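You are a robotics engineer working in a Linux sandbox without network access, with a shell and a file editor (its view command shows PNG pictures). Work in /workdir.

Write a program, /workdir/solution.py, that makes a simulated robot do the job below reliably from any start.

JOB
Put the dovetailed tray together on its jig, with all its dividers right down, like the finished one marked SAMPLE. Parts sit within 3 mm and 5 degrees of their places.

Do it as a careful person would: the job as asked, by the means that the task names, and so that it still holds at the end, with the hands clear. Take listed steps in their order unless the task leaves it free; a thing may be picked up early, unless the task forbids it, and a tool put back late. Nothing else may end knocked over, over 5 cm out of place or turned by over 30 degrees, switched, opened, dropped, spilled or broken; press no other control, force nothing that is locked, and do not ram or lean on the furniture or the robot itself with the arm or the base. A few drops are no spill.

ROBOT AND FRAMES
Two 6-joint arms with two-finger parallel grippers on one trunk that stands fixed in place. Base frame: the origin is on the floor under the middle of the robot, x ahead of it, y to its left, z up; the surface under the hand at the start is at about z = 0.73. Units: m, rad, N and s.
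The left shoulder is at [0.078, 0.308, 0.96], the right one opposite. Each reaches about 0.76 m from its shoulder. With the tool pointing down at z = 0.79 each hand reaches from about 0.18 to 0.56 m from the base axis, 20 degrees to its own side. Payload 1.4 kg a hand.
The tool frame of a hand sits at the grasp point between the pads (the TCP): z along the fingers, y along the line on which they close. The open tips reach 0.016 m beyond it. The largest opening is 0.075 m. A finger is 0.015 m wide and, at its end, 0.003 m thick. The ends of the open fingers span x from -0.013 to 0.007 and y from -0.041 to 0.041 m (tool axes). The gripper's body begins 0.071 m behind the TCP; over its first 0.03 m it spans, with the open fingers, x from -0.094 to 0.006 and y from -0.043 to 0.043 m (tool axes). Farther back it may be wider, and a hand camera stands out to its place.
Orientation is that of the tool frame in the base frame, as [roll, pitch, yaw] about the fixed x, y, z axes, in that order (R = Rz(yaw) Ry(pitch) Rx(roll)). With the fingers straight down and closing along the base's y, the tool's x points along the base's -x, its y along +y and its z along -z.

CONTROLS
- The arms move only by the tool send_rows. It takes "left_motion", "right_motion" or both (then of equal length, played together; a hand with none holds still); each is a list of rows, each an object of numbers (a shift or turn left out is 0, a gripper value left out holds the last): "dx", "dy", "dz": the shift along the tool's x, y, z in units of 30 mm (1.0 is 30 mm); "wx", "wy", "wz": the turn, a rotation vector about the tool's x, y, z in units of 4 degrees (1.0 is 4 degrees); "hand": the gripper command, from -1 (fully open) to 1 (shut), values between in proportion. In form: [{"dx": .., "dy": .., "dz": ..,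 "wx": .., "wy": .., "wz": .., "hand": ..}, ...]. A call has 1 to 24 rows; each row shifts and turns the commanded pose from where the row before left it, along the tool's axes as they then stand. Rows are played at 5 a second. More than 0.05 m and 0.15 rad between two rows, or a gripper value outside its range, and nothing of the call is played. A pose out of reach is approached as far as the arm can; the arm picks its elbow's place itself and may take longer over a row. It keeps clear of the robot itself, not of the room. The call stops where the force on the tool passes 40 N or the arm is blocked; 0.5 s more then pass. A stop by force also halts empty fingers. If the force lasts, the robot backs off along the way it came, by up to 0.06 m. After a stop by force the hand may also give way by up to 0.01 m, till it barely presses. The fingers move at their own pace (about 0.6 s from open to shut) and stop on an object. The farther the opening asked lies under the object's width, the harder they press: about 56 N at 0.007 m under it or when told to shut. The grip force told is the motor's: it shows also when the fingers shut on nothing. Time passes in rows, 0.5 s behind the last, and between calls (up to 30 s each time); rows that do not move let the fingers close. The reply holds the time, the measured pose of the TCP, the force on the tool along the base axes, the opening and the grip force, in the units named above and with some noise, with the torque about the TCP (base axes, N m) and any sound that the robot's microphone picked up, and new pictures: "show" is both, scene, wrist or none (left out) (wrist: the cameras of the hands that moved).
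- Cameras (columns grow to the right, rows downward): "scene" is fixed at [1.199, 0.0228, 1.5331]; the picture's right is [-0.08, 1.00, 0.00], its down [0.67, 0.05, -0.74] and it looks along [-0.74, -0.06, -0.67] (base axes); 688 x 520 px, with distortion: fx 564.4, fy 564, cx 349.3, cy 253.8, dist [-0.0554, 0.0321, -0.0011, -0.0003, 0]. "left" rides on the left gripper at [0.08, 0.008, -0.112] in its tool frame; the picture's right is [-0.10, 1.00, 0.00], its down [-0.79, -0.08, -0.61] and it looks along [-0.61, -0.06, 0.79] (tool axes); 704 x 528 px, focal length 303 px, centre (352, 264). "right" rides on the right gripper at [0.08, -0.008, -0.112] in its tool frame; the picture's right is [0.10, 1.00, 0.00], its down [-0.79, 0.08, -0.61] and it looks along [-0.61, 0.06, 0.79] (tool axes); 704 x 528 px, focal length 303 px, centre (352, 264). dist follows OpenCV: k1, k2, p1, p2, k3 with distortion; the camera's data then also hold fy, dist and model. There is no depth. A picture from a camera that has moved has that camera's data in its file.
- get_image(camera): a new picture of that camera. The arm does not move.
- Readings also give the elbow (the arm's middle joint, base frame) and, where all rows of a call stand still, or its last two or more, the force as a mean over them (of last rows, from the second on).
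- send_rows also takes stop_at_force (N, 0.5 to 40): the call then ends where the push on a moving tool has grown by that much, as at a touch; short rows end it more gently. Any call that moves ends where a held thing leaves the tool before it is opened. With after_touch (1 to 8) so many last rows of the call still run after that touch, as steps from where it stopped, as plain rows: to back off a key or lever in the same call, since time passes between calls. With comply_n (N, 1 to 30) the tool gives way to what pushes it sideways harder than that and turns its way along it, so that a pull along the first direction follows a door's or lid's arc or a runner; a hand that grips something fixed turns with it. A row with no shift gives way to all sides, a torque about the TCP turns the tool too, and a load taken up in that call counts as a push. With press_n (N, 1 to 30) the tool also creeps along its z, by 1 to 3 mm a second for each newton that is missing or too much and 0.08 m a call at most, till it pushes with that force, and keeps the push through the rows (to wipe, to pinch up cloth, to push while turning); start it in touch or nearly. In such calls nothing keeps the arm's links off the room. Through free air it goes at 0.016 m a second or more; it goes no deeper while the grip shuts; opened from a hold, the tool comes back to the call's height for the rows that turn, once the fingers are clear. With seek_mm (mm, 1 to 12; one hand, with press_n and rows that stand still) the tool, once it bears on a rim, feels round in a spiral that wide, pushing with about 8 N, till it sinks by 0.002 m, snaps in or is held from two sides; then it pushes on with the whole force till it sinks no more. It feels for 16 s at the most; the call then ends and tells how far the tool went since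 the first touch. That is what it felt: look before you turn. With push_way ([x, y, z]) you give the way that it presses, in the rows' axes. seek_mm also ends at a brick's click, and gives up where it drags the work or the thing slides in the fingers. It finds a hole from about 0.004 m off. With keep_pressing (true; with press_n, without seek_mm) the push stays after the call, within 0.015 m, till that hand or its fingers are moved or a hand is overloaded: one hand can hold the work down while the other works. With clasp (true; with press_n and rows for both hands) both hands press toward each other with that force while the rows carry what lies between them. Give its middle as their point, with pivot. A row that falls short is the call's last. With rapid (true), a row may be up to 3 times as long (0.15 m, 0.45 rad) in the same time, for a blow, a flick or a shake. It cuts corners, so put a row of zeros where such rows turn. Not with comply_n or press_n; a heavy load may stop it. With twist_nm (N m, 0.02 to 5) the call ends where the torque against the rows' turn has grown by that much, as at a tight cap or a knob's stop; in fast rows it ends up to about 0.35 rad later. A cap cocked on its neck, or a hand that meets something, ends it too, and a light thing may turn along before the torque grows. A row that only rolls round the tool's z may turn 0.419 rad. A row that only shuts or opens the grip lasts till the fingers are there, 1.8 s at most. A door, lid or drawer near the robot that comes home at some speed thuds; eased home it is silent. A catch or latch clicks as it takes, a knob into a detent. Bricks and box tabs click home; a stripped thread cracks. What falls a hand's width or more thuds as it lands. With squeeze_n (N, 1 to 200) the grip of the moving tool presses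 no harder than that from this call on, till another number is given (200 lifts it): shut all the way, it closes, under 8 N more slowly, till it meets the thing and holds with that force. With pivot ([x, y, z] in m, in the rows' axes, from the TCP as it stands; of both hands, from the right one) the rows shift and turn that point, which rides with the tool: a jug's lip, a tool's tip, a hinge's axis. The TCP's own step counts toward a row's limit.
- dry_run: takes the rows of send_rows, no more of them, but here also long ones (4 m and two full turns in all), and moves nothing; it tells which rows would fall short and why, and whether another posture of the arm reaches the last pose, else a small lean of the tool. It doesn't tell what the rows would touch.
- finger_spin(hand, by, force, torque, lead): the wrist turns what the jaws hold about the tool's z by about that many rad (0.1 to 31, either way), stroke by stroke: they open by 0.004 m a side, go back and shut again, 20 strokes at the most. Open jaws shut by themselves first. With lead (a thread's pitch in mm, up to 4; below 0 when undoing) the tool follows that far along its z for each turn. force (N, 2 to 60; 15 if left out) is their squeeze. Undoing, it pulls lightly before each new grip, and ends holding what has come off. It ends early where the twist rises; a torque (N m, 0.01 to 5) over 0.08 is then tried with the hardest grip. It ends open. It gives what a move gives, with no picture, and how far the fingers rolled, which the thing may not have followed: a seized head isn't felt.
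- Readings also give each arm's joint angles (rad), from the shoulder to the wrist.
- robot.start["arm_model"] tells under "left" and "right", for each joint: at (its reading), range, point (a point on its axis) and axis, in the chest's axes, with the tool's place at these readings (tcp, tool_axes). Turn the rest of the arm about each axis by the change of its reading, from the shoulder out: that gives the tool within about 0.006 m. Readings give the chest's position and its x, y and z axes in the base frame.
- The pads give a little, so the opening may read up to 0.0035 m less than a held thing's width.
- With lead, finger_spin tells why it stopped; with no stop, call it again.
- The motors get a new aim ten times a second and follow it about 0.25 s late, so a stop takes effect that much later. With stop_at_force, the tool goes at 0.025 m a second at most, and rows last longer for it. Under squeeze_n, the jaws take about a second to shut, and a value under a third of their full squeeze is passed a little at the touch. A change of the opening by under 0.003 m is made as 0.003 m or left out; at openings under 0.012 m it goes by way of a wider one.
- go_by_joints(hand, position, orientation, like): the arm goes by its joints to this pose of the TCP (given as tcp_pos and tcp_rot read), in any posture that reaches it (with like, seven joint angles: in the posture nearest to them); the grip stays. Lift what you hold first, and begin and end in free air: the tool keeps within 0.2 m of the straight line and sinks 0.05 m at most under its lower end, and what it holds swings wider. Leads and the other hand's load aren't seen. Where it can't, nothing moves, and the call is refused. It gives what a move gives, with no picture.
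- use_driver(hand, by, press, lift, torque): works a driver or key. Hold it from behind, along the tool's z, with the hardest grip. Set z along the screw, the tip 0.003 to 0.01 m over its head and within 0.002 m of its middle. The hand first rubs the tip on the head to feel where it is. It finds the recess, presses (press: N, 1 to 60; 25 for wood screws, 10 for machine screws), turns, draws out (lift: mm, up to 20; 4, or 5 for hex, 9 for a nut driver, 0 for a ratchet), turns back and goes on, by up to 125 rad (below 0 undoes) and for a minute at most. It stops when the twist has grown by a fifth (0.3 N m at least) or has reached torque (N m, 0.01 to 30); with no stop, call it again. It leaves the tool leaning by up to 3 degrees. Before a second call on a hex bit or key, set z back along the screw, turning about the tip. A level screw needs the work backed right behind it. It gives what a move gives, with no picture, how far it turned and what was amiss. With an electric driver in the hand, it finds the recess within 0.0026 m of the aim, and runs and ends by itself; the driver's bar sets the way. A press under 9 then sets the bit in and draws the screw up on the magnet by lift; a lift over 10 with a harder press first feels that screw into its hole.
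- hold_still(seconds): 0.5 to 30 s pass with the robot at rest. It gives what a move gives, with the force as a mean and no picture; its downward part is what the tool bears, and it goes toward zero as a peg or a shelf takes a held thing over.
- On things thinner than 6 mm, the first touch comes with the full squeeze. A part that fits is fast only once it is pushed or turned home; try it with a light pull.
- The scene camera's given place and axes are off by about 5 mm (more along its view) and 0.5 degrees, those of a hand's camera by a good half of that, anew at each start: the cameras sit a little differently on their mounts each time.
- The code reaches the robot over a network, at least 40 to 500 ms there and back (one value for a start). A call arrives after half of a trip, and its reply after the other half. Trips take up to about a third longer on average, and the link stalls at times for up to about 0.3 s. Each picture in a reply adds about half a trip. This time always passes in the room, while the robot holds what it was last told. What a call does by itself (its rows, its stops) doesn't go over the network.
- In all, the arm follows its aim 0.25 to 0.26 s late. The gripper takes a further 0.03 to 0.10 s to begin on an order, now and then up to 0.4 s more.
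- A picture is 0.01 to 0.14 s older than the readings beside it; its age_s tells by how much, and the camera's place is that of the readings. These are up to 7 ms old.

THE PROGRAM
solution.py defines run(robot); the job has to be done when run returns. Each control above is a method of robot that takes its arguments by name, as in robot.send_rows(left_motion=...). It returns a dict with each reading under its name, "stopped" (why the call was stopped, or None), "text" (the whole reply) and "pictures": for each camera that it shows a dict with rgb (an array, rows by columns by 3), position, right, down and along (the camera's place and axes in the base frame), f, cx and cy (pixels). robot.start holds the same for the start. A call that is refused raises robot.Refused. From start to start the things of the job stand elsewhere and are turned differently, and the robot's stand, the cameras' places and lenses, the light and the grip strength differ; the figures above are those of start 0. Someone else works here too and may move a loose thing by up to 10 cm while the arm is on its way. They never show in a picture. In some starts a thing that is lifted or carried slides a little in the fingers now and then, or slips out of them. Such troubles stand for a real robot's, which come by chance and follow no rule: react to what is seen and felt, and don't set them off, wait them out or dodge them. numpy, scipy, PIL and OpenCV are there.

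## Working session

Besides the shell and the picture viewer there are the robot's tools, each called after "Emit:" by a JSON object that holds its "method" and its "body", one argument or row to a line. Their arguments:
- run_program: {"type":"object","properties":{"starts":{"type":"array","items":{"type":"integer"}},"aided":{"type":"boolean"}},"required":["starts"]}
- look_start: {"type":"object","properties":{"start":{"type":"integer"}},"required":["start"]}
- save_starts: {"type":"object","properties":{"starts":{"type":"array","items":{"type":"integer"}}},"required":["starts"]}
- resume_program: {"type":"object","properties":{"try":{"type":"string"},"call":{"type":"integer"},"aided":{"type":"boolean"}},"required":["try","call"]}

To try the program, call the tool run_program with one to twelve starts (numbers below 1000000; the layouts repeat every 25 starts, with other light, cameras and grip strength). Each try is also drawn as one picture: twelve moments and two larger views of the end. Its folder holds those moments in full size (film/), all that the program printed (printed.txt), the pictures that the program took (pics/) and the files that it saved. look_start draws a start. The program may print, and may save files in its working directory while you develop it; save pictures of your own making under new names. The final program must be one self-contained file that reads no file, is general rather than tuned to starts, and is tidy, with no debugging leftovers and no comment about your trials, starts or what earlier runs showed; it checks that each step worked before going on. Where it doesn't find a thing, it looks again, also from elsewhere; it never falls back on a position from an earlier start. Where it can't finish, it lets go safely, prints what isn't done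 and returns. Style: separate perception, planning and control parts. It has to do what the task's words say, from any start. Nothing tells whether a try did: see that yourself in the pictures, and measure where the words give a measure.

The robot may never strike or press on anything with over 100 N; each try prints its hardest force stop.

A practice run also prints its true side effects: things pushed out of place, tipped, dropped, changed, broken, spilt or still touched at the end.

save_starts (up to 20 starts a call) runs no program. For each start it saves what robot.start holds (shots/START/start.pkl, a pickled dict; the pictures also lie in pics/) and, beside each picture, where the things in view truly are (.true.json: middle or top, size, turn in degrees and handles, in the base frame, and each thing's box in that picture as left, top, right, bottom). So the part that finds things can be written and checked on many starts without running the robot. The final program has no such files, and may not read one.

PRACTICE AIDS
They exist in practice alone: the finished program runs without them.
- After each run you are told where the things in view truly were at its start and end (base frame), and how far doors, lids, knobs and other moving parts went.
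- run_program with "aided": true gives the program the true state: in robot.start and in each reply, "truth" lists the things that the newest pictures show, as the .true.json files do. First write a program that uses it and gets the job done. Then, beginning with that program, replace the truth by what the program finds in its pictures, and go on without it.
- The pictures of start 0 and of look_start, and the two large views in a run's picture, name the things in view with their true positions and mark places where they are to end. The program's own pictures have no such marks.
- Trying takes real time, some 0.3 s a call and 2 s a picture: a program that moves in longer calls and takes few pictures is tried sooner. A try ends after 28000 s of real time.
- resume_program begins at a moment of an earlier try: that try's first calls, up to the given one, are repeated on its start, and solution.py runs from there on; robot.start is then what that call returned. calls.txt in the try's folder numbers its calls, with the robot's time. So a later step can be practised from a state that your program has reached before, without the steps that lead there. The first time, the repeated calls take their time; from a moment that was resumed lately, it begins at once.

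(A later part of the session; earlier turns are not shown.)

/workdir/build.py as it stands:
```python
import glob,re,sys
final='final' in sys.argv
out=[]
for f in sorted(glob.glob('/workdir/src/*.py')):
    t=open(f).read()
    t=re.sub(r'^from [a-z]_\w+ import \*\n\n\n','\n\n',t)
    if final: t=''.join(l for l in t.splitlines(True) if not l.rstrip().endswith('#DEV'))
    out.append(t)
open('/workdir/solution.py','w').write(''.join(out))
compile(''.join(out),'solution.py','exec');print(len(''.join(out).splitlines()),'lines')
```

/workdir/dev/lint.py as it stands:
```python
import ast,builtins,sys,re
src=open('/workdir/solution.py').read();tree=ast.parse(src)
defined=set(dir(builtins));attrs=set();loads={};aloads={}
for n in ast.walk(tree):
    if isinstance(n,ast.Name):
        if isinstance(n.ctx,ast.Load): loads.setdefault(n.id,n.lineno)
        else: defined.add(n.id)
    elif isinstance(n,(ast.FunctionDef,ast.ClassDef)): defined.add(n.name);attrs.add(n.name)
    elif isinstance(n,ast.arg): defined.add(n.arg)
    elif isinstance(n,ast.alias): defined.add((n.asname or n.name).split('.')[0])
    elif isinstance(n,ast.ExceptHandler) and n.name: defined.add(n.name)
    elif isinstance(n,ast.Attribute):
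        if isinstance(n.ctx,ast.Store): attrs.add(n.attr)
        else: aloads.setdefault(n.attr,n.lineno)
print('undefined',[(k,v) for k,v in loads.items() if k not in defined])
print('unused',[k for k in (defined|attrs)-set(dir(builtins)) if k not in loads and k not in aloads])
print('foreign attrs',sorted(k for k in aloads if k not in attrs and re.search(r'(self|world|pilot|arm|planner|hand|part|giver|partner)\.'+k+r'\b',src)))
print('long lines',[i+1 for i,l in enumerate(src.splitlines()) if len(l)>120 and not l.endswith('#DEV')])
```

```bash
cd /workdir && cat src/h_pilot.py src/i_landing.py
```

```text
from g_arm import *


# ============================================================================
# Control: moving a hand by sight
# ============================================================================

class Failed(Exception):
    """A step didn't work."""


class Pilot:
    """Moves one hand about the jig, and keeps it and the world up to date from pictures."""

    def __init__(self, robot, world, name):
        self.robot, self.world, self.name = robot, world, name
        self.arm, self.hand = Arm(robot, name), world.hands[name]
        self.side = 1 if name == "left" else -1
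        self.home = self.arm.kinematics.inverse(HOME[name])
        self.parked, self.blind = False, 0
        self.partner = self.picture = self.grasp = None

    def update(self):
        for pilot in (self, self.partner):
            pilot.hand.move(pilot.arm.tool, pilot.arm.opening)

    def overview(self):
        reply = self.robot.get_image(camera="scene")
        dev.truth(reply)  #DEV
        return reply["pictures"]["scene"]

    def look(self, twice=False, doubted=None, span=STRAYED):
        """Learns from the hand's camera where the hand and the parts are; `twice` adds the scene camera."""
        if self.hand.held and not self.holding():
            raise Failed("the part has slipped from the fingers")
        for _ in range(3):
            overview = self.overview() if twice or doubted else None
            self.picture = self.arm.picture()
            if self.arm.at_rest(self.picture):
                break
        self.update()
        before = self.arm.tool  #DEV
        dev.snapshot(self.world, self.name, self.picture, overview, doubted)  #DEV
        evidence = self.world.track(self.name, self.picture, overview, doubted, span)
        self.blind = 0 if evidence else self.blind + 1
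        if self.blind > 2:
            raise Failed("the hand's camera has lost the jig")
        if evidence:
            self.arm.calibration.add(self.arm.q, self.hand.tool.world)
            dev.looked(self, evidence, doubted or self.hand.held or self.partner.hand.held or dev.FOCUS, offset(before, self.hand.tool.world), globals())  #DEV
        return evidence

    def sees(self, part, span=None):
        """Whether a look bears a part out where it is expected or, given a span, anywhere within that."""
        evidence = self.look() if span is None else self.look(doubted=part, span=span)
        return bool(evidence) and evidence.support(part) > POOR

    def insist(self, part, *spans):
        """Looks for a part within one span after another, and gives it up as lost if no look shows it."""
        if not any(self.sees(part, span) for span in spans):
            self.world.lose(part)
            raise Failed(f"a {part.kind.name} isn't where it should be")

    def solids(self):
        """The solids of the hand and of what it holds, in the tool's frame."""
        held = self.hand.held
        return gripper_solids(np.eye(4), self.arm.opening) + ([(held.shape, held.local)] if held else [])

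    def raised(self, tool):
        """The pose straight above one at which the hand and its load clear everything on the table."""
        low = lowest([(shape, tool @ place) for shape, place in self.solids()])
        return shift(z=max(0.0, self.world.ceiling() - low)) @ tool

    def joints_for(self, tool):
        q = self.arm.calibration.inverse(tool)
        if self.arm.kinematics.margin(q) < -0.05:
            raise Failed("a pose is out of reach")
        return q

    def slide(self, tool, pace=8 * MM, free=True, push=()):
        self.arm.follow(self.arm.line_to(self.joints_for(tool), pace), free=free, push=push)

    def rise(self, free=True):
        self.arm.follow(self.arm.line_to(self.arm.calibration.inverse(self.raised(self.arm.tool))), free=free)

    def swing(self, goal, opening=None):
        self.parked = False
        self.arm.follow(self.arm.arc_to(goal, self.solids(), self.world.ceiling()), opening)

    def travel(self, tool, opening=None):
        self.partner.park()
        self.swing(self.joints_for(tool), opening)

    def park(self):
        if not self.parked:
            self.swing(self.home)
            self.parked = True

    def withdraw(self):
        """Takes the hand home from wherever it has got to, with the part that it may still hold."""
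        self.arm.wait()
        part = self.hand.held
        if part and not self.holding():
            self.release()
            self.world.lose(part)
        if not self.parked:
            if not self.hand.held:
                self.arm.grip(min(OPEN, max(self.arm.opening + 6 * MM, 20 * MM)))
            self.rise(free=False)
            self.park()
        self.arm.jump(self.home)
        self.arm.friction, self.blind = Friction(), 0

    def steer(self, error_of, rounds=4):
        """Steps the joints until an error, a function of the tool's pose given in tolerances, is within one."""
        for _ in range(rounds):
            error = error_of(self.arm.tool)
            dev.say(f"    err {dev.vec(error, [1] * 9)}")  #DEV
            if np.abs(error).max() < 0.8:
                return
            self.arm.step(self.arm.correction(error_of))

    def reach(self, part, tool, lift, tolerance, leeway):
        """Looks and steers by turns till the tool is at a pose in a part's frame, or straight above that."""
        dev.FOCUS = part  #DEV
        for _ in range(3):
            if lift:
                self.insist(part, None, STRAYED)
            else:
                self.look()
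            goal = shift(z=lift) @ (upright(part.world) if self.world.berthed(part) else part.world) @ tool
            if np.abs(offset(goal, self.arm.tool) / tolerance).max() < 1:
                break
            self.steer(lambda place: offset(goal, place) / tolerance)
        dev.say(f"    aligned {dev.vec(offset(goal, self.arm.tool))}"); dev.FOCUS = None  #DEV
        if np.abs(offset(goal, self.arm.tool) / tolerance).max() > leeway:
            raise Failed("the hand doesn't get to the part")

    def hover(self, part, tool, opening):
        """Brings the hand straight over a pose in a part's frame."""
        above = self.raised(part.world @ tool)
        self.travel(above, opening)
        self.reach(part, tool, max(1 * MM, above[2, 3] - (part.world @ tool)[2, 3]), spread((12, 6, 12), (3, 4, 3)), 2)

    def fits(self, kind, local):
        """Whether the jaws stand as wide as a part of some kind is at a pose in the hand."""
        return -3.5 * MM < self.arm.opening - (kind.height if edgewise(local) else kind.thickness) < 2 * MM

    def holding(self):
        return self.fits(self.hand.held.kind, self.hand.held.local)

    def seize(self, part, grasp, halts):
        """Comes in on a part, with a look at each of some distances from a grasp, and grips it."""
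        for distance in halts:
            self.slide(part.world @ backed_off(grasp, distance))
            self.reach(part, backed_off(grasp, distance), 0.0, spread((4, 2, 4), (2, 2, 2)), 3)
        self.slide(part.world @ grasp.tool, 5 * MM if halts else 8 * MM, free=not halts)
        self.reach(part, grasp.tool, 0.0, spread((2.5, 2, 1.5 if halts else 2.5), (1.5, 2, 1.2)), 3)
        local = between_pads(inverse(self.arm.tool) @ part.world)
        self.arm.grip(0.0)
        dev.say(f"  gripped {self.arm.opening * 1000:.1f} {self.arm.reply[self.name + '_finger_force']}")  #DEV
        if not self.fits(part.kind, local):
            self.arm.grip(grasp.opening)
            raise Failed("the fingers missed the part")
        self.hand.held, self.grasp = part, grasp
        part.parent, part.local = self.hand.tool, local
        part.hold(self.hand.tool)
        self.arm.burden = [(np.array([0, 0, part.kind.weight]), apply(local, (0, 0, part.kind.height / 2)))]

    def pick(self, part, grasp):
        """Grips a part and lifts it clear; a stray is approached step by step."""
        halts = () if self.world.berthed(part) else HALTS
        self.hover(part, backed_off(grasp, max(halts, default=0.0)), grasp.opening)
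        self.seize(part, grasp, halts)
        dev.gripped(part); dev.WIDTH[self.name] = lambda: self.arm.opening  #DEV
        self.rise(free=False)
        self.look(twice=True)

    def back_out(self, grasp):
        """Opens the jaws, draws them off a part that the other hand holds, and goes home."""
        self.hand.held, self.arm.burden = None, []
        self.arm.grip(grasp.opening)
        clear = self.arm.tool @ inverse(grasp.tool) @ backed_off(grasp)
        self.arm.follow(self.arm.line_to(self.arm.calibration.inverse(clear)), free=False)
        self.park()

    def take_over(self, grasp, place):
        """Has the other hand hold its part out at a place, and takes it from there."""
        giver, part = self.partner, self.partner.hand.held
        giver.travel(place @ inverse(part.local))
        giver.look(twice=True)
        self.swing(self.joints_for(part.world @ backed_off(grasp, STANDOFF + 15 * MM)), grasp.opening)
        try:
            self.insist(part, None, STRAYED)
            self.seize(part, grasp, HALTS)
        except (Failed, Interrupted):
            self.back_out(grasp)
            raise
        giver.back_out(giver.grasp)
        self.look(twice=True)

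    def release(self):
        part, self.arm.burden = self.hand.held, []
        opening = (part.kind.height if edgewise(part.local) else part.kind.thickness) + RELEASE_ROOM
        self.update()
        part.expect(self.world.bottom, UNSURE)
        self.hand.held = None
        self.arm.grip(opening)

    def lay_down(self):
        """Lowers the held part onto the table below the hand's home, and lets it lie as it may."""
        part = self.hand.held
        self.withdraw()
        if self.hand.held:
            self.parked = False
            low = lowest([(shape, self.arm.tool @ place) for shape, place in self.solids()])
            self.slide(shift(z=TABLE_HEIGHT - 3 * MM - low) @ self.arm.tool, free=False)
            self.release()
            self.world.lose(part)
            self.withdraw()

    def press(self, part, tool, home):
        """Presses a part down toward its home pose with the shut fingers, from a pose of the tool in its frame."""
        self.hover(part, tool, 0.0)
        self.slide(shift(z=6 * MM) @ part.world @ tool)
        self.reach(part, tool, 6 * MM, spread((3, 1.2, 4), (3, 4, 3)), 2)
        rest = max(0.0, part.world[2, 3] - home[2, 3] - 12 * MM)
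        self.slide(shift(z=rest) @ home @ tool, 3 * MM, False, [(np.array([0, 0, 0 if rest else -4.0]), FINGERTIP)])
        self.rise(free=False)
        self.arm.grip(part.kind.thickness + JAW_ROOM)
from h_pilot import *


class Landing:
    """Lowers a held part onto a stop, or by `sink` into it, dragging it over the rim where it misses."""

    HOVER = 6 * MM
    ENDS = np.array([-1, 1])

    def __init__(self, pilot, stop, sink, hosts=(), rack=False):
        self.pilot, self.arm, self.part = pilot, pilot.arm, pilot.hand.held
        self.stop, self.sink = stop, sink
        self.hosts = hosts  # the parts round the mouth that may fall over
        self.reach, self.slack = (25 * MM, 14 * MM) if rack else (self.part.kind.reach, 0.0)
        self.bias = 0.0  # how far along itself the part is aimed off the middle

    def tool_at(self, height):
        return shift(z=height) @ arrival(self.stop()._replace(short=0.0)) @ inverse(self.part.local)

    def misfit(self, tool):
        """How far the foot is off: along itself, across at either end, in height at either end, and in lean."""
        stop, foot = self.stop(), shift(z=self.part.shape.low[2])
        x, y, z, lean, pitch, yaw = offset(stop.pose @ foot, tool @ self.part.local @ foot @ spin(x=-stop.lean))
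        x -= np.clip(x, -self.slack, self.slack)
        return x, y + yaw * self.reach * self.ENDS, z - self.sink - pitch * self.reach * self.ENDS, lean

    def _foot(self, where):
        """The point of the foot at a place between its ends (-1 to 1), in the tool's frame."""
        return apply(self.part.local, (where * self.reach, 0, 0))

    def _force(self, along, across, down, where):
        return self.stop().pose[:3, :3] @ (along, across, -down), self._foot(where)

    def _motion(self, where):
        """How a point of the foot moves with each joint, in the stop's axes."""
        point = apply(self.arm.tool, self._foot(where))
        return self.stop().pose[:3, :3].T @ self.arm.kinematics.jacobian(self.arm.q, point)[:3]

    def _down(self, distance):
        """Lowers the part by the shoulder alone, which moves it more steadily than all joints together do."""
        return -np.eye(6)[SHOULDER] * distance / self._motion(0)[2, SHOULDER]

    def _error_in_air(self, tool):
        along, across, heights, lean = self.misfit(tool)
        drift = self._motion(0) @ self._down(heights.mean())
        return np.r_[(along + drift[0] - self.bias) / 1.2, (across + drift[1]) / 0.8, (heights[0] - heights[1]) / 4,
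                     (heights.mean() - self.HOVER) / 5, lean / DEG * MM / 2] / MM / (1 if self.sink else 2.5)

    def _error_on_rim(self, tool):
        along, across, heights, lean = self.misfit(tool)
        return np.r_[(along - self.bias) / 0.5, across / 0.3, (heights[0] - heights[1]) / 6, lean / DEG * MM / 2] / MM

    def _look(self, twice=False):
        evidence = self.pilot.look(twice)
        along, across, heights, lean = self.misfit(self.arm.tool)
        for host in self.hosts if twice and evidence and heights.min() > 3 * MM else ():
            if evidence.amount(host) > 50 and evidence.support(host) < FAIR:
                self.pilot.insist(host, TIPPED)
        dev.say(f"  land: lat {dev.vec([along, *across], [1000] * 3)} h {dev.vec(heights, [1000] * 2)} roll {lean / DEG:.1f} b {self.bias * 1000:.1f}")  #DEV
        return along, across, heights

    def _drag(self, along, across, bearing, stuck):
        """Draws the foot over the rim toward the mouth, the harder the longer it has stuck."""
        change = self.arm.correction(self._error_on_rim, (SWING, PITCH, ROLL, TWIST))
        rise = (self._motion(bearing) @ change)[2]
        wedged = stuck % 2 and rise < -0.4 * MM
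        force = 0.04 if wedged else 0.04 + 0.15 * stuck
        forward = np.clip((self.bias - along) / MM, -1, 1) * force
        push = [self._force(forward, np.clip(-2 * miss / MM, -1, 1) * force, 0, end)
                for miss, end in zip(across, self.ENDS)]
        dev.say(f"    drag {stuck} bearing {bearing} wedged {bool(wedged)}")  #DEV
        self.arm.step(change + self._down(rise if wedged else 4 * MM), False, push, rows=4)

    def _work_in(self, bearing, tries):
        """Presses where the foot bears, and rocks it from side to side."""
        rock, press = 0.3 + 0.25 * tries, 1.8 + 0.4 * tries
        dev.say(f"    work in {bearing} {tries}")  #DEV
        self.arm.bear([[self._force(0, rock * sway, press * min(1.0, (row + 1) / 3), bearing)]
                       for row, sway in enumerate((0, 0.5, 1, 0.5, -0.5, -1, -0.5, 0, 0))])

    def _touch_down(self, twice):
        """Steers the part over the mouth and lowers it; returns how it has come to rest, or None if it hasn't."""
        steers = drops = 0
        while steers + drops < 12:
            along, across, heights = self._look(twice and not steers + drops)
            if heights.min() < (0.8 + (0.4 if self.sink else 1.5) * drops) * MM:
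                return along, across, heights
            if np.abs(self._error_in_air(self.arm.tool)[:4]).max() > 1 + 0.25 * steers and (self.sink or not drops):
                steers += 1
                self.pilot.steer(self._error_in_air)
            else:
                drop = self._down(heights.max() + min(4 + 4 * drops, 16) * MM)
                drops += 1
                self.arm.follow([self.arm.q + drop * share for share in (0.25, 0.5, 0.75, 1)], free=False)
        return None

    def _enter(self, along, across, heights):
        """Gets both ends into the mouth; False if the part has gone astray or doesn't go in."""
        enough = min(3 * MM, 0.6 * (self.sink - self.stop().short))
        before, stuck, tries, pressed = np.full(3, math.inf), 0, 0, False
        for _ in range(14):
            if abs(along) > 5 * MM or np.abs(across).max() > (3 if heights.min() < -3.5 * MM else 5) * MM:
                return False
            if heights.max() < -enough:
                return True
            if tries > 3:
                return False
            stuck = stuck + 1 if np.abs(np.r_[along, across] - before).max() < 0.4 * MM else max(0, stuck - 1)
            before, sunk = np.r_[along, across], heights < -1.8 * MM
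            on_rim = (heights > -2.2 * MM) & (heights < 0.8 * MM)
            bearing = self.ENDS[on_rim].mean() if on_rim.any() else 0.0
            in_line = ((np.abs(across) < 0.8 * MM) | sunk).all()
            if in_line and sunk.sum() == 1 and on_rim[~sunk].all() and np.ptp(heights) > 1.2 * MM:
                lower = self.ENDS[sunk][0]  # the end on the rim lies too far out
                self.bias = lower * np.clip(lower * along + 0.8 * MM, 0, 1.4 * MM)
            elif in_line and pressed and not sunk.any():
                self.bias = 0.6 * MM * (-1) ** tries
            ready = sunk.all() or in_line and not pressed and (abs(along - self.bias) < 0.9 * MM or stuck > 1)
            if ready:
                self._work_in(bearing, tries)
                tries += 1
            else:
                self._drag(along, across, bearing, stuck)
            pressed = ready
            along, across, heights = self._look()
        return False

    def _push_home(self):
        """Sinks the part as far as its stop asks, in strokes too short to wedge it; False if it isn't in its seat.

        One that binds on the way is left there, as pulling it up would take its hosts along.
        """
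        short, setbacks = self.stop().short, 0
        along, across, heights, _ = self.misfit(self.arm.tool)
        while setbacks < 4:
            left, centred = heights.max() + self.sink, abs(along) < 2 * MM
            if left < (short + 3 * MM if short else 1.5 * MM):
                return True
            goal = max(short - 1 * MM, left - (6 * MM - heights.max() if centred else 2 * MM))
            force = 1 + 1.3 * setbacks if goal < 0 else 0.0
            self.pilot.slide(self.tool_at(goal), 5 * MM, False, [self._force(0, 0, force, 0)])
            along, across, heights = self._look(twice=setbacks > 0)
            if abs(along) > 6 * MM or np.abs(across).max() > 3 * MM:
                return False
            stalled = left - heights.max() - self.sink < 0.4 * (left - goal)
            setbacks += stalled or not centred
            if stalled and centred and goal > 0 and abs(along) < 2 * MM:
                self._work_in(self.ENDS[heights.argmax()] / 2, setbacks)
                along, across, heights = self._look()
        return heights.max() < -4.5 * MM

    def run(self):
        self.pilot.travel(self.pilot.raised(self.tool_at(self.sink)))
        self.pilot.look(twice=True)
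        for attempt in range(8):
            if attempt:
                lift = self.HOVER - self.misfit(self.arm.tool)[2].min()
                self.pilot.slide(shift(z=lift) @ self.arm.tool, 5 * MM, False)
                self.bias /= 2
            self.pilot.slide(self.tool_at(self.sink + self.HOVER + 2 * MM))
            landed = self._touch_down(twice=attempt > 0)
            if landed and (not self.sink or self._enter(*landed) and self._push_home()):
                return
            dev.say("  !! landing again")  #DEV
        raise Failed("it doesn't go in")
```

```bash
cd /workdir && cat src/j_job.py; cat dev/devlog.py; cat dev/o.sh dev/k.sh dev/l.sh dev/s.sh; ls runs
```

```text
from i_landing import *


# ============================================================================
# The job
# ============================================================================

PATIENCE = 12  # attempts in a row that get the tray no further
SEATED = spread((2, 2.5, 2), (3.5, 1, 1))  # how far off a part may seem and still count as seated


class Assembler:
    """Fills the seats in their order, checks each step, and takes stock after any that fails."""

    def __init__(self, robot):
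        self.world = World(robot.start)
        self.pilots = {name: Pilot(robot, self.world, name) for name in HANDS}
        for pilot, partner in itertools.permutations(self.pilots.values()):
            pilot.partner = partner
        self.planner = Planner(self.world, {name: pilot.arm.calibration for name, pilot in self.pilots.items()})
        self.troubles = (Failed, Interrupted, robot.Refused, np.linalg.LinAlgError)
        self.prepared = False

    def find_jig(self):
        """Looks for the jig with the scene camera, and failing that from each hand."""
        self.pilots["left"].update()
        if any(self.world.oversee(self.pilots["left"].overview()) for _ in range(3)):
            return
        for pilot, y in itertools.product(self.pilots.values(), (0.1, 0.2)):
            pilot.travel(self.planner.lookout(pilot.name, self.world.jig.world[:3, 3] + (0, pilot.side * y, 0)))
            pilot.update()
            if self.world.find_jig(pilot.arm.picture(), pilot.hand.camera, spread(8, 3)):
                return
        raise Failed("the jig isn't to be seen")

    def prepare(self):
        """Finds the jig, and learns how each hand and its camera truly stand."""
        for pilot in self.pilots.values():
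            pilot.arm.jump(pilot.home)
            pilot.parked = True
        self.find_jig()
        for pilot in self.pilots.values():
            for y in (0.3, 0.22, 0.38):
                pilot.travel(shift(0.27, y * pilot.side, 0.84) @ spin(y=math.pi + 10 * DEG), 0.04)
                pilot.update()
                if self.world.learn_mount(pilot.name, pilot.arm.picture()):
                    break
            dev.say("mount", pilot.name, dev.vec(offset(pilot.hand.nominal, pilot.hand.tool.local)))  #DEV
            for y, yaw, tilt in ((0.2, -10, 20), (0.1, 50, 10)):
                point = apply(self.world.jig.world, (0, pilot.side * y, 0))
                pilot.travel(self.planner.lookout(pilot.name, point, pilot.side * yaw * DEG, tilt * DEG))
                pilot.look()
        self.prepared = True

    def misplacement(self, pilot, part, place, play=IN_SEAT):
        """Looks how far a part's upper half is off a place that it should stand at."""
        part.expect(self.world.bottom, play, inverse(self.world.bottom.world) @ place)
        rest, upper = part.rest, shift(z=0.7 * part.kind.height)
        span = STRAYED if play is STANDING else TIPPED if part.kind is SIDE else STUCK
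        pilot.insist(part, span, span)
        dev.say(f"  check {dev.vec(offset(rest @ upper, part.local @ upper))}")  #DEV
        return offset(rest @ upper, part.local @ upper)

    def stand_up(self, pilot, part, stop):
        """Tips a side that was put in at a lean upright, with the finger that it leans on."""
        way, begin = math.copysign(1, stop.lean), pilot.arm.tool
        finger = -math.copysign(1, way * begin[:3, 1] @ stop.pose[:3, 1])
        tip = np.array([0, finger * pilot.arm.opening / 2, 12 * MM])
        goal = apply(inverse(stop.pose) @ begin, tip)

        def error_of(tool):
            miss = np.r_[apply(inverse(stop.pose) @ tool, tip) - goal, offset(begin, tool)[3:]]
            return miss / spread((4, 1.2, 4), (8, 4, 2))

        for beyond in (0.5, 3, 6):
            goal[1] = way * (beyond * MM - part.kind.thickness / 2)
            pilot.steer(error_of, 3)
            if self.misplacement(pilot, part, stop.pose)[3] * way < SEATED[3]:
                return

    def confirm(self, pilot, part, seat):
        """Makes sure that a part is right down in a seat, pressing on it if it stands high."""
        if part.kind.reversible and self.world.in_seat_frame(part, seat)[0, 0] < 0:
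            part.local = part.local @ spin(z=math.pi)
        for presses in range(5):
            place = self.world.bottom.world @ seat.spot
            error = self.misplacement(pilot, part, place)
            if dev.once("press " + seat.name): error = np.eye(6)[2] * 0.01  #DEV
            if (np.abs(error) < SEATED).all():
                part.expect(self.world.bottom, IN_SEAT, seat.spot)
                part.seat = seat
                return
            if abs(error[3]) > SEATED[3] or presses == 4:
                raise Failed(f"the {seat.name} isn't seated")
            dev.say("  !! press")  #DEV
            hand, tool = self.planner.pressure_point(part)
            pilot = self.pilots[hand]
            pilot.press(part, tool, place)

    def set_down(self, pilot, berth):
        """Stands the held part in a berth."""
        part, place = pilot.hand.held, self.world.jig.world @ berth.spot
        Landing(pilot, lambda: Stop(place, 0.0, 0.0, 0.0), berth.depth, rack=berth.depth > 0).run()
        pilot.release()
        pilot.rise()
        self.misplacement(pilot, part, upright(part.world, place[2, 3]), STANDING)
        if not self.world.berthed(part):
            raise Failed(f"the {part.kind.name} doesn't stand where it was put")

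    def insert(self, pilot, seat, stop):
        """Puts the held part into a seat."""
        part = pilot.hand.held
        flip = spin(z=0 if (inverse(stop.pose) @ self.world.seat_pose(seat))[0, 0] > 0 else math.pi)
        hosts = [host for host in map(self.world.seated, seat.hosts) if not self.world.pinned(host)]
        landing = Landing(pilot, lambda: stop._replace(pose=self.world.seat_pose(seat) @ flip), seat.kind.sink, hosts)
        landing.run()
        pilot.release()
        if abs(stop.lean) > SEATED[3]:
            if self.misplacement(pilot, part, landing.stop().pose)[3] * math.copysign(1, stop.lean) > SEATED[3]:
                self.stand_up(pilot, part, landing.stop())
        pilot.rise()
        self.confirm(pilot, part, seat)

    def fill(self, seat):
        """Brings a part to a seat; one that has already been moved comes first."""
        parts = [part for part in self.world.parts if part.kind is seat.kind and not part.seat]
        moved = [part for part in parts if part.parent is not self.world.jig]
        route = moved and self.planner.route(seat, moved) or self.planner.route(seat, parts)
        if not route:
            raise Failed(f"no hand can bring the {seat.name}")
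        part, legs = route
        for leg in legs:
            dev.say(f"== {seat.name if leg is legs[-1] else 'set down'} {leg.hand} cost {leg.cost:.1f} grasp {dev.vec(offset(np.eye(4), leg.grasp.tool))} lean {leg.stop.lean / DEG:.0f} short {leg.stop.short}")  #DEV
            pilot = self.pilots[leg.hand]
            dev.pending(seat.name)  #DEV
            with self.planner.trying(leg.hand):
                pilot.pick(part, leg.grasp)
                if dev.once("fail " + seat.name): raise Failed("injected")  #DEV
                if leg is legs[-1]:
                    self.insert(pilot, seat, leg.stop)
                else:
                    self.set_down(pilot, Berth(inverse(self.world.jig.world) @ leg.stop.pose, 0.0, 0.0))
        self.planner.mishaps.clear()

    def overlook(self, pilot, point, yaw=0.0):
        """Sends a hand to look down on a point."""
        pilot.travel(pilot.raised(self.planner.lookout(pilot.name, point, pilot.side * yaw)), 0.04)
        return pilot.look()

    def nearest(self, point):
        return self.pilots["left" if point[1] > 0 else "right"]

    def search(self):
        """Looks for the lost parts with the scene camera and with both hands, from ever more sides."""
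        for part in [part for part in self.world.parts if not part.parent]:
            for pilot in self.pilots.values():
                pilot.park()
            point = part.world[:3, 3]
            views = [View(pilot.overview(), self.world.scene_camera, 3.0)] if self.world.overseen else []
            for failures, yaw in enumerate((0, 55 * DEG, -55 * DEG)):
                for pilot in (self.nearest(point).partner, self.nearest(point)):
                    with contextlib.suppress(Failed):
                        if self.overlook(pilot, point, yaw):
                            views.append(self.world.keepsake(pilot.name, pilot.picture))
                self.world.seek(part, views, failures)
                if part.parent:
                    break

    def inspect(self, part, seat):
        """Takes a close look at a part that seems to be in a seat, and presses it home if need be."""
        found = part.world
        pilot = self.nearest(found[:3, 3])
        try:
            self.overlook(pilot, found[:3, 3])
            self.confirm(pilot, part, seat)
        except Failed as trouble:
            print(f"Trouble: {trouble}")
            for pilot in self.pilots.values():
                pilot.withdraw()
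            if not part.seat:
                part.put(found)
                part.expect(self.world.bottom, UNSURE)

    def survey(self):
        """Looks over the tray and the racks, finds every part that has left its place, and checks those in seats."""
        self.search()
        points = apply(self.world.jig.world, [(0, y, 0) for y in (-0.26, 0, 0.26)])
        known = [part for part in self.world.parts if part.parent]
        closest = [np.linalg.norm(points - part.world[:3, 3], axis=1).argmin() for part in known]
        doubted = []
        for i in sorted(set(closest)):
            evidence = self.overlook(self.nearest(points[i]), points[i])
            for part in itertools.compress(known, np.equal(closest, i)) if evidence else ():
                dev.say(f"    survey {part.kind.name} {evidence.support(part):.2f}/{evidence.amount(part):.0f}")  #DEV
                if evidence.support(part) < POOR and evidence.amount(part) > 20:
                    doubted.append(part)
        for part in doubted:
            self.world.lose(part)
        self.search()
        for seat, part in itertools.product(SEATS, self.world.parts):
            if part.seat is seat and part in doubted or self.world.awaits(seat, part):
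                self.inspect(part, seat)

    def stow(self, pilot):
        """Stands the held part in a free berth, passing it from hand to hand till it is held by its top."""
        part = pilot.hand.held
        for _ in range(3):
            held = pilot.grasp._replace(tool=inverse(part.local))
            refuges = self.planner.refuges(pilot.name, part, held.tool)
            if refuges:
                berth = refuges[self.planner.mishaps["berth"] % len(refuges)]
                dev.say("== put back", pilot.name, "cost", dev.vec(offset(np.eye(4), berth.spot)))  #DEV
                with self.planner.trying("berth"):
                    self.set_down(pilot, berth)
                return
            leg = self.planner.hand_over(pilot.name, part, held) or self.planner.hand_over(pilot.name, part, held, True)
            if not leg:
                break
            dev.say("== hand over", leg.hand, "cost", f"{leg.cost:.1f}", dev.vec(offset(np.eye(4), leg.grasp.tool)), dev.vec(offset(np.eye(4), leg.stop.pose)))  #DEV
            pilot = pilot.partner
            with self.planner.trying(manner(leg.hand, leg.grasp)):
                pilot.take_over(leg.grasp, leg.stop.pose)
        dev.say("== lay down", pilot.name)  #DEV
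        pilot.lay_down()

    def rescue(self, strays):
        """Picks up the first of some stray parts that a hand can get at, and stows it."""
        for part in strays:
            leg = self.planner.rescue(part)
            if leg:
                dev.say("== rescue", part.kind.name, leg.hand, "cost", f"{leg.cost:.1f}", dev.vec(offset(np.eye(4), leg.grasp.tool)), leg.grasp.opening, dev.vec(offset(self.world.jig.world, part.world)))  #DEV
                with self.planner.trying(manner(leg.hand, leg.grasp)):
                    self.pilots[leg.hand].pick(part, leg.grasp)
                    self.stow(self.pilots[leg.hand])
                return
        raise Failed(f"no hand can get at the fallen {strays[0].kind.name}")

    def recover(self):
        """Empties the hands, finds all the parts, and stands up those that lie about."""
        for pilot in self.pilots.values():
            pilot.withdraw()
        self.find_jig()
        for pilot in [pilot for pilot in self.pilots.values() if pilot.hand.held]:
            self.stow(pilot)
        for _ in self.world.parts:
            self.survey()
            if self.world.strays():
                self.rescue(self.world.strays())
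            elif all(part.parent for part in self.world.parts):
                return
            else:
                raise Failed("a part is lost")
        raise Failed("the parts don't stay where they are put")

    def work(self):
        attempts = Counter()  # by the least number of vacant seats so far
        while max(attempts.values(), default=0) < PATIENCE:
            try:
                if not self.prepared:
                    self.prepare()
                elif attempts:
                    self.recover()
                for seat in self.world.vacant():
                    dev.save(self, globals(), SEATS.index(seat))  #DEV
                    self.fill(seat)
                    if dev.once("stop " + seat.name): return  #DEV
                self.survey()
                if not self.world.vacant():
                    return
            except self.troubles as trouble:
                print(f"Trouble: {trouble}")
                dev.say("  !! trouble", trouble)  #DEV
            attempts[min([len(self.world.vacant()), *attempts])] += 1

    def leave(self):
        """Ends with both hands empty and clear of the jig."""
        for pilot in self.pilots.values():
            with contextlib.suppress(*self.troubles):
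                pilot.lay_down()


def run(robot):
    robot = dev.start(robot)  #DEV
    job = Assembler(robot)
    job.prepared = dev.restore(job, globals())  #DEV
    job.work = dev.guard(job.work)  #DEV
    job.work()
    job.leave()
    missing = [seat.name for seat in job.world.vacant()]
    print("Not done: " + ", ".join(missing) if missing else "The tray is assembled.")
    dev.end()  #DEV
import pickle,os,time,traceback,numpy as np
ON=False;N=0;LOG=[];robot=None;T0=time.time();TRUTH=[];JIG=None;CK=None;SNAP=None
def start(r):
    """On a resumed try, puts the original start back and returns the checkpoint."""
    global ON,robot,CK,NOW,JIG
    ON=True;robot=r;os.makedirs('dbg',exist_ok=True);CK=None
    if r.start['clock']>1:
        path=open('/workdir/dev/resume.txt').read().strip()
        NOW=r.start;CK=pickle.load(open(path,'rb'));r.start=pickle.load(open(os.path.dirname(path)+'/start.pkl','rb'))
    pickle.dump(r.start,open('start.pkl','wb'));take_mode()
    th=things(r.start.get('truth'))
    s=[t['centre'] for t in th if t['name']=='tray side']
    if s: JIG=np.array([s[0][0]-.03,max(c[1] for c in s)-.34,.75])
    return Tamper(r)
def things(t):
    if not t: return []
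    if isinstance(t,dict): t=t['things'] if 'things' in t else [x for v in t.values() for x in things(v)]
    return t
def truth(reply):
    global TRUTH
    if N==0: say('keys',list(reply))
    try:
        t=things(reply.get('truth'))
        if t: TRUTH=t
    except Exception: say(traceback.format_exc())
def state(w):
    fr=[w.jig,w.bottom,w.scene_camera]+w.parts+[f for h in w.hands.values() for f in (h.camera,h.tool,*h.fingers)]
    return dict(local=[f.local for f in fr],parts=[(fr.index(p.parent) if p.parent else None,p.rest,p.play,p.seat and p.seat.name) for p in w.parts],
                hands={n:(h.sightings,w.parts.index(h.held) if h.held else None) for n,h in w.hands.items()})
def load(w,S,g):
    w.overseen=True
    fr=[w.jig,w.bottom,w.scene_camera]+w.parts+[f for h in w.hands.values() for f in (h.camera,h.tool,*h.fingers)]
    for f,l in zip(fr,S['local']): f.local=l
    for p,(par,rest,play,seat) in zip(w.parts,S['parts']):
        p.parent=None if par is None else fr[par];p.rest=rest;p.play=next((g[k] for k in ('IN_RACK','IN_SEAT','IN_HAND','STANDING','UNSURE') if np.array_equal(g[k],play)),play)
        p.seat=next((s for s in g['SEATS'] if s.name==seat),None)
    for n,h in w.hands.items():
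        h.sightings,i=S['hands'][n];h.held=None if i is None else w.parts[i]
def pack(p):
    import cv2
    return p and {**{k:v for k,v in p.items() if k!='rgb'},'rgb':cv2.imencode('.jpg',np.asarray(p['rgb']),[1,96,cv2.IMWRITE_JPEG_SAMPLING_FACTOR,cv2.IMWRITE_JPEG_SAMPLING_FACTOR_444])[1]}
def unpack(p):
    import cv2
    return p and {**p,'rgb':cv2.imdecode(p['rgb'],1)}
def snapshot(w,name,picture,overview,doubted):
    global SNAP
    if ON: SNAP=dict(state=state(w),name=name,picture=pack(picture),overview=pack(overview),doubted=w.parts.index(doubted) if doubted else None,truth=TRUTH,jig=JIG)
def save(job,g,tag):
    S=dict(state=state(job.world),pilots={n:(p.parked,p.arm.aim,p.arm.q,p.arm.opening,p.arm.friction.__dict__,{k:v for k,v in p.arm.calibration.__dict__.items() if k!='kinematics'}) for n,p in job.pilots.items()})
    pickle.dump(S,open(f'ck_{tag}.pkl','wb'));say(f'CHECKPOINT {tag} t={max(p.arm.reply["clock"] for p in job.pilots.values()):.1f} real={time.time()-T0:.0f}')
def restore(job,g):
    if not CK: return False
    load(job.world,CK['state'],g)
    for n,p in job.pilots.items():
        a=p.arm;p.parked,a.aim,a.q,a.opening,f,c=CK['pilots'][n];a.friction.__dict__.update(f);a.calibration.__dict__.update(c)
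    p.update();return True
def say(*a):
    if ON=='print': print(*a)
    elif ON:
        with open('dev.txt','a') as f: print(*a,file=f)
def vec(v,k=(1000,1000,1000,57.3,57.3,57.3)): return '['+' '.join(f'{x*y:.1f}' for x,y in zip(v,k))+']'
def mr(v): return '['+' '.join(f'{x*1000:.0f}' for x in v)+']'
def log(*a):
    if ON: LOG.append(a)
def error(w,part,TRUTH,JIG):
    """estimate minus truth, in the part's axes: centre (mm), yaw (deg); then estimated and true tilt"""
    if JIG is None or not part: return None
    P=np.linalg.inv(w.jig.world)@part.world;c=(P@np.r_[(part.shape.low+part.shape.high)/2,1])[:3]
    ts=[t for t in TRUTH if t['name'].endswith(part.kind.name)]
    if not ts: return None
    t=min(ts,key=lambda t:np.linalg.norm(np.array(t['centre'])-JIG-c))
    d=P[:3,:3].T@(c-(np.array(t['centre'])-JIG));yaw=(np.degrees(np.arctan2(P[1,0],P[0,0]))-t['yaw']+45)%90-45
    return np.r_[d*1000,yaw,np.degrees(np.arccos(min(1,P[2,2]))),t.get('tilt',0)]
def looked(p,ev,part,surprise,g):
    w=p.world;s=f"  pic {N} t={p.arm.reply['clock']:.0f} {ev.support(*w.resting()):.2f}/{ev.amount(*w.resting()):.0f} surprise {vec(surprise)}"
    if part:
        s+=f" part {ev.support(part):.2f}/{ev.amount(part):.0f} {vec(g['offset'](part.rest,part.local))}"
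        try:
            e=error(w,part,TRUTH,JIG)
            if e is not None: s+=' ERR '+vec(e,[1]*6)
        except Exception: say(traceback.format_exc())
    say(s);log("look",p.name,p.arm.q.copy(),p.hand.tool.world,N)
def seen(name,views,ev,tag):
    global N,LAST,SNAP
    if not ON: return
    N+=1;out=[];i=0
    for view,o in zip(views,ev.outlines):
        _,uv,_,_=view.locate(o.bodies,o.owner,o.points,o.tangents)
        out.append((pack({'rgb':view.rgb})['rgb'] if SNAP is None or len(out) else None,uv.astype('f4'),ev.found[i:i+len(uv)]));i+=len(uv)
    LAST=dict(SNAP or {},views=out);SNAP=None
    if ON is True: pickle.dump(LAST,open(f'dbg/{N:03d}.pkl','wb'))
    if tag: say(f'  pic {N} {name} {tag} {ev.support(*ev.outlines[0].bodies):.2f}')
def crash():
    say('!! CRASH',traceback.format_exc());print('crash',traceback.format_exc()[-300:])
def end():
    if ON: pickle.dump(LOG,open('log.pkl','wb'))

def guard(f):
    def g():
        try: f()
        except Exception: crash()
    return g
FAULTS=open('/workdir/dev/faults.txt').read().split('\n') if os.path.exists('/workdir/dev/faults.txt') else []
def once(name):
    if name in FAULTS:
        FAULTS.remove(name);return True
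MODE=0;DROP=None;GRIPS=0
def take_mode():
    """Each try of a call takes the next free mode; faults.txt lines are 'MODE fault'."""
    global MODE,FAULTS
    os.makedirs('/workdir/dev/modes',exist_ok=True)
    for MODE in range(99):
        try: os.mkdir(f'/workdir/dev/modes/{MODE}');break
        except FileExistsError: pass
    FAULTS=[l.split(' ',1)[1] for l in FAULTS if l.split(' ')[0] in (str(MODE),'*')]
    say('mode',MODE,os.getcwd(),FAULTS)
def gripped(part):
    """'drop N ROWS': lets the Nth gripped part go after so many rows"""
    global GRIPS,DROP
    global PENDING
    GRIPS+=1
    if PENDING is not None: DROP=PENDING;PENDING=None
    for l in FAULTS:
        if l.startswith(f'drop {GRIPS} '): DROP=int(l.split()[2])
class Tamper:
    def __init__(s,r): s.__dict__['r']=r
    def __getattr__(s,k): return getattr(s.r,k)
    def __setattr__(s,k,v): setattr(s.r,k,v)
    def send_rows(s,**k):
        global DROP
        (key,rows),=k.items()
        if DROP is None or any('hand' in r for r in rows): DROP=None;return s.r.send_rows(**k)
        if DROP>=len(rows): DROP-=len(rows);return s.r.send_rows(**k)
        rows=[dict(r) for r in rows[:DROP+2]];w=WIDTH[key.split('_')[0]]()
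        rows[DROP]['hand']=1-2*(w+.005)/.075;DROP=None
        r=dict(s.r.send_rows(**{key:rows}));r['stopped']='dev drop';return r
WIDTH={}
FOCUS=None
def sought(w,part,views,others,g):
    global SNAP
    SNAP=None
    ev=g['Evidence'](views,[v.outline(others+[part],[part]) for v in views])
    if ON is True:
        pickle.dump(dict(state=state(w),part=w.parts.index(part),truth=TRUTH,jig=JIG,views=[(pack({'rgb':v.rgb})['rgb'],v.focal,v.centre,v.camera.world,v.spacing,[(f.local,) for f in v.foreground]) for v in views]),open(f'dbg/seek_{N+1:03d}.pk','wb'))
    global LAST
    import cv2
    keep=SNAP;seen('',views,ev,'')
    e=error(w,part,TRUTH,JIG)
    say(f'  pic {N} sought','' if e is None else 'ERR '+vec(e,[1]*6))
PENDING=None
def pending(name):
    """'dropat SEAT ROWS'"""
    global PENDING
    for l in FAULTS:
        if l.startswith(f'dropat {name} '): PENDING=int(l.split()[-1]);FAULTS.remove(l);return
#!/bin/bash
# o.sh RUN... : one line per leg
for r in "$@"; do echo "## $r $(grep CHECK /workdir/runs/$r/dev.txt | tail -1)"; grep -E "^==|land:|!!|check|STOP|lost|crept" /workdir/runs/$r/dev.txt | awk '/^==/{if(h)print h, n, c; h=$2" "$3" "$4" "$5" "$6; sub(/ cost.*/,"",h); n=0;c=""} /land:/{n++} /landing again/{c=c"A";next} /crept/{c=c"c";next} /moved/{c=c"M";next} /!!|STOP|lost/{c=c" |"$0} END{print h,n,c}' | sed 's/  */ /g; s/divider //; s/set down/down/' | cut -c1-200 | paste -sd';' ; done
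#!/bin/bash
# k.sh RUN... : recovery story
for r in "$@"; do echo "## $r"; grep -E "^==|!!|gripped|STOP|sought|CHECK|lost|rescue legs" /workdir/runs/$r/dev.txt | awk '/^CHECK/{printf "%s %s ",$3,$4;next} /^== (rescue|hand|put|lay)/{rec=1;print;next} /^==/{rec=0;sub(/ grasp.*/,"");print;next} /gripped/{if(rec)print;next} /moved/{if(rec)print;next} {print}' | cut -c1-170; done
#!/bin/bash
# l.sh RUN 'part pattern' : compact landing log of a leg
d=/workdir/runs/$1
awk -v pat="$2" '/^==/{f=($0 ~ pat)} f' $d/dev.txt | grep -E "^==|pic|land:|check|work in|drag|crept|STOP|lost|!!|gripped" | sed -E 's/  pic ([0-9]+) t=[0-9]+ ([0-9.]+)\/[0-9]+ surprise \[[^]]*\]/#\1 \2/; s/ part / /; s/  land: lat/  L/; s/roll/r/; s/0\.0/0/g' | awk '/^#/{if(p)print p; p=$0; next} /^  L/{print p $0; p=""; next} {if(p)print p; p=""; print}' | cut -c1-170
#!/bin/bash
# s.sh RUN N : last N key lines
d=/workdir/runs/$1; [ -d $d ] || d=$(ls -d /workdir/runs/$1* | head -1)
grep -E "CHECK|==|land:|check|work in|STOP|lost|!!" $d/dev.txt | cut -c1-150 | sed 's/  land: lat//; s/roll/r/' | tail -${2:-30}
003_start3
004_start3
005_start0
006_start0
006_start1
007_start3
008_start3
009_start3
010_start3
010_start5
011_start5
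012_start0
012_start14
012_start2
012_start3
012_start6
012_start9
013_start14
013_start2
014_start25
014_start28
014_start30
014_start34
015_start104
015_start110
016_start121
016_start126
017_start202
017_start205
017_start208
017_start212
018_start302
018_start303
019_start304
019_start305
020_start121
020_start205
```

```bash
cd /workdir && dev/o.sh 020_start121 020_start205 017_start202 017_start205 017_start208 017_start212; python dev/lint.py; df -h /workdir; du -sh runs; nproc
```

```text
## 020_start121 CHECKPOINT 9 t=601.0 real=1518
down left 3 ;far side left 4 MMM;near side left 3 c;down right 2 ;right end right 36 cAAM;down right 3 ;left end left 6 ;far long left 6 M;near long left 7 ;short 1 right 6 ;short 2 right 12 ;short 3 right 8 ;short 4 right 7 
## 020_start205 CHECKPOINT 9 t=503.8 real=1156
down left 3 ;far side left 8 M;near side left 4 ;down right 3 M;right end left 6 ;down right 3 MM;left end left 5 ;far long left 7 ;near long left 6 ;short 1 right 8 c;short 2 right 7 ;short 3 right 6 c;short 4 right 5 c
## 017_start202 CHECKPOINT 5 t=373.1 real=864
down left 2 ;far side right 5 ;near side left 4 M;down right 3 ;right end right 7 ;left end right 7 ;far long left 6 ;near long left 7 ;short 1 ['drop 9 0 |STOPPED 0 14 dev drop |!! trouble dev drop;short 2 ['drop 10 0 |STOPPED 0 3 dev drop |!! trouble dev drop;short 3 ['drop 11 0 |STOPPED 0 2 dev drop |!! CRASH Traceback (most recent call last):
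## 017_start205 CHECKPOINT 0 t=26.3 real=34
down left 3 M;far side left 0 |STOPPED 0 11 stopped in row 8 (left hand): the held thing left the tool; the commanded pose is now the measured one |!! CRASH Traceback (most recent call last):
## 017_start208 
far side ['drop 1 19'] 0 |STOPPED 0 15 dev drop |!! trouble dev drop;near side ['drop 2 31'] 0 |STOPPED 0 9 dev drop |!! trouble dev drop;right end ['drop 3 20'] 0 |STOPPED 0 23 dev drop |!! trouble dev drop;left end ['drop 4 8'] 0 |STOPPED 0 11 dev drop |!! trouble dev drop;far long ['drop 5 0 M |!! trouble the fingers missed the part;near long ['drop 5 0 |STOPPED 0 17 dev drop |!! trouble dev drop;short 1 ['drop 6 0 |STOPPED 0 12 dev drop |!! trouble dev drop;short 2 ['drop 7 0 |STOPPED 0 10 dev drop |!! trouble dev drop;short 3 ['drop 8 0 |STOPPED 0 3 dev drop |!! trouble dev drop;short 4 ['drop 9 0 |STOPPED 0 10 dev drop |!! trouble dev drop
## 017_start212 CHECKPOINT 3 t=223.5 real=429
down left 2 ;far side right 5 M;near side left 4 c;down right 3 M;right end right 6 ;left end right 8 ;far long ['drop 7 0 |STOPPED 0 17 dev drop |!! trouble dev drop;near long ['drop 8 0 |STOPPED 0 19 dev drop |!! trouble dev drop;short 1 ['drop 9 0 |STOPPED 0 3 dev drop |!! trouble dev drop;short 2 ['drop 10 0 |STOPPED 0 3 dev drop |!! trouble dev drop;short 3 ['drop 11 0 |STOPPED 0 11 dev drop |!! trouble dev drop;short 4 ['drop 12 0 |STOPPED 0 10 dev drop |!! trouble dev drop
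undefined []
unused ['_']
foreign attrs ['COARSE', 'ENDS', 'HOVER', 'NOISE', 'PRIOR', 'RIPPLE', 'T']
long lines [317, 434, 555, 689, 730, 763, 823, 826, 977, 1097, 1263, 1357, 1361, 1383, 1385]
Filesystem      Size  Used Avail Use% Mounted on
/dev/vda        252G  2.7G   79G   4% /
1.1G	runs
2
```

```bash
cd /workdir && rm -rf dev/modes && cat dev/faults.txt && python build.py
```

```text
2318 lines
```

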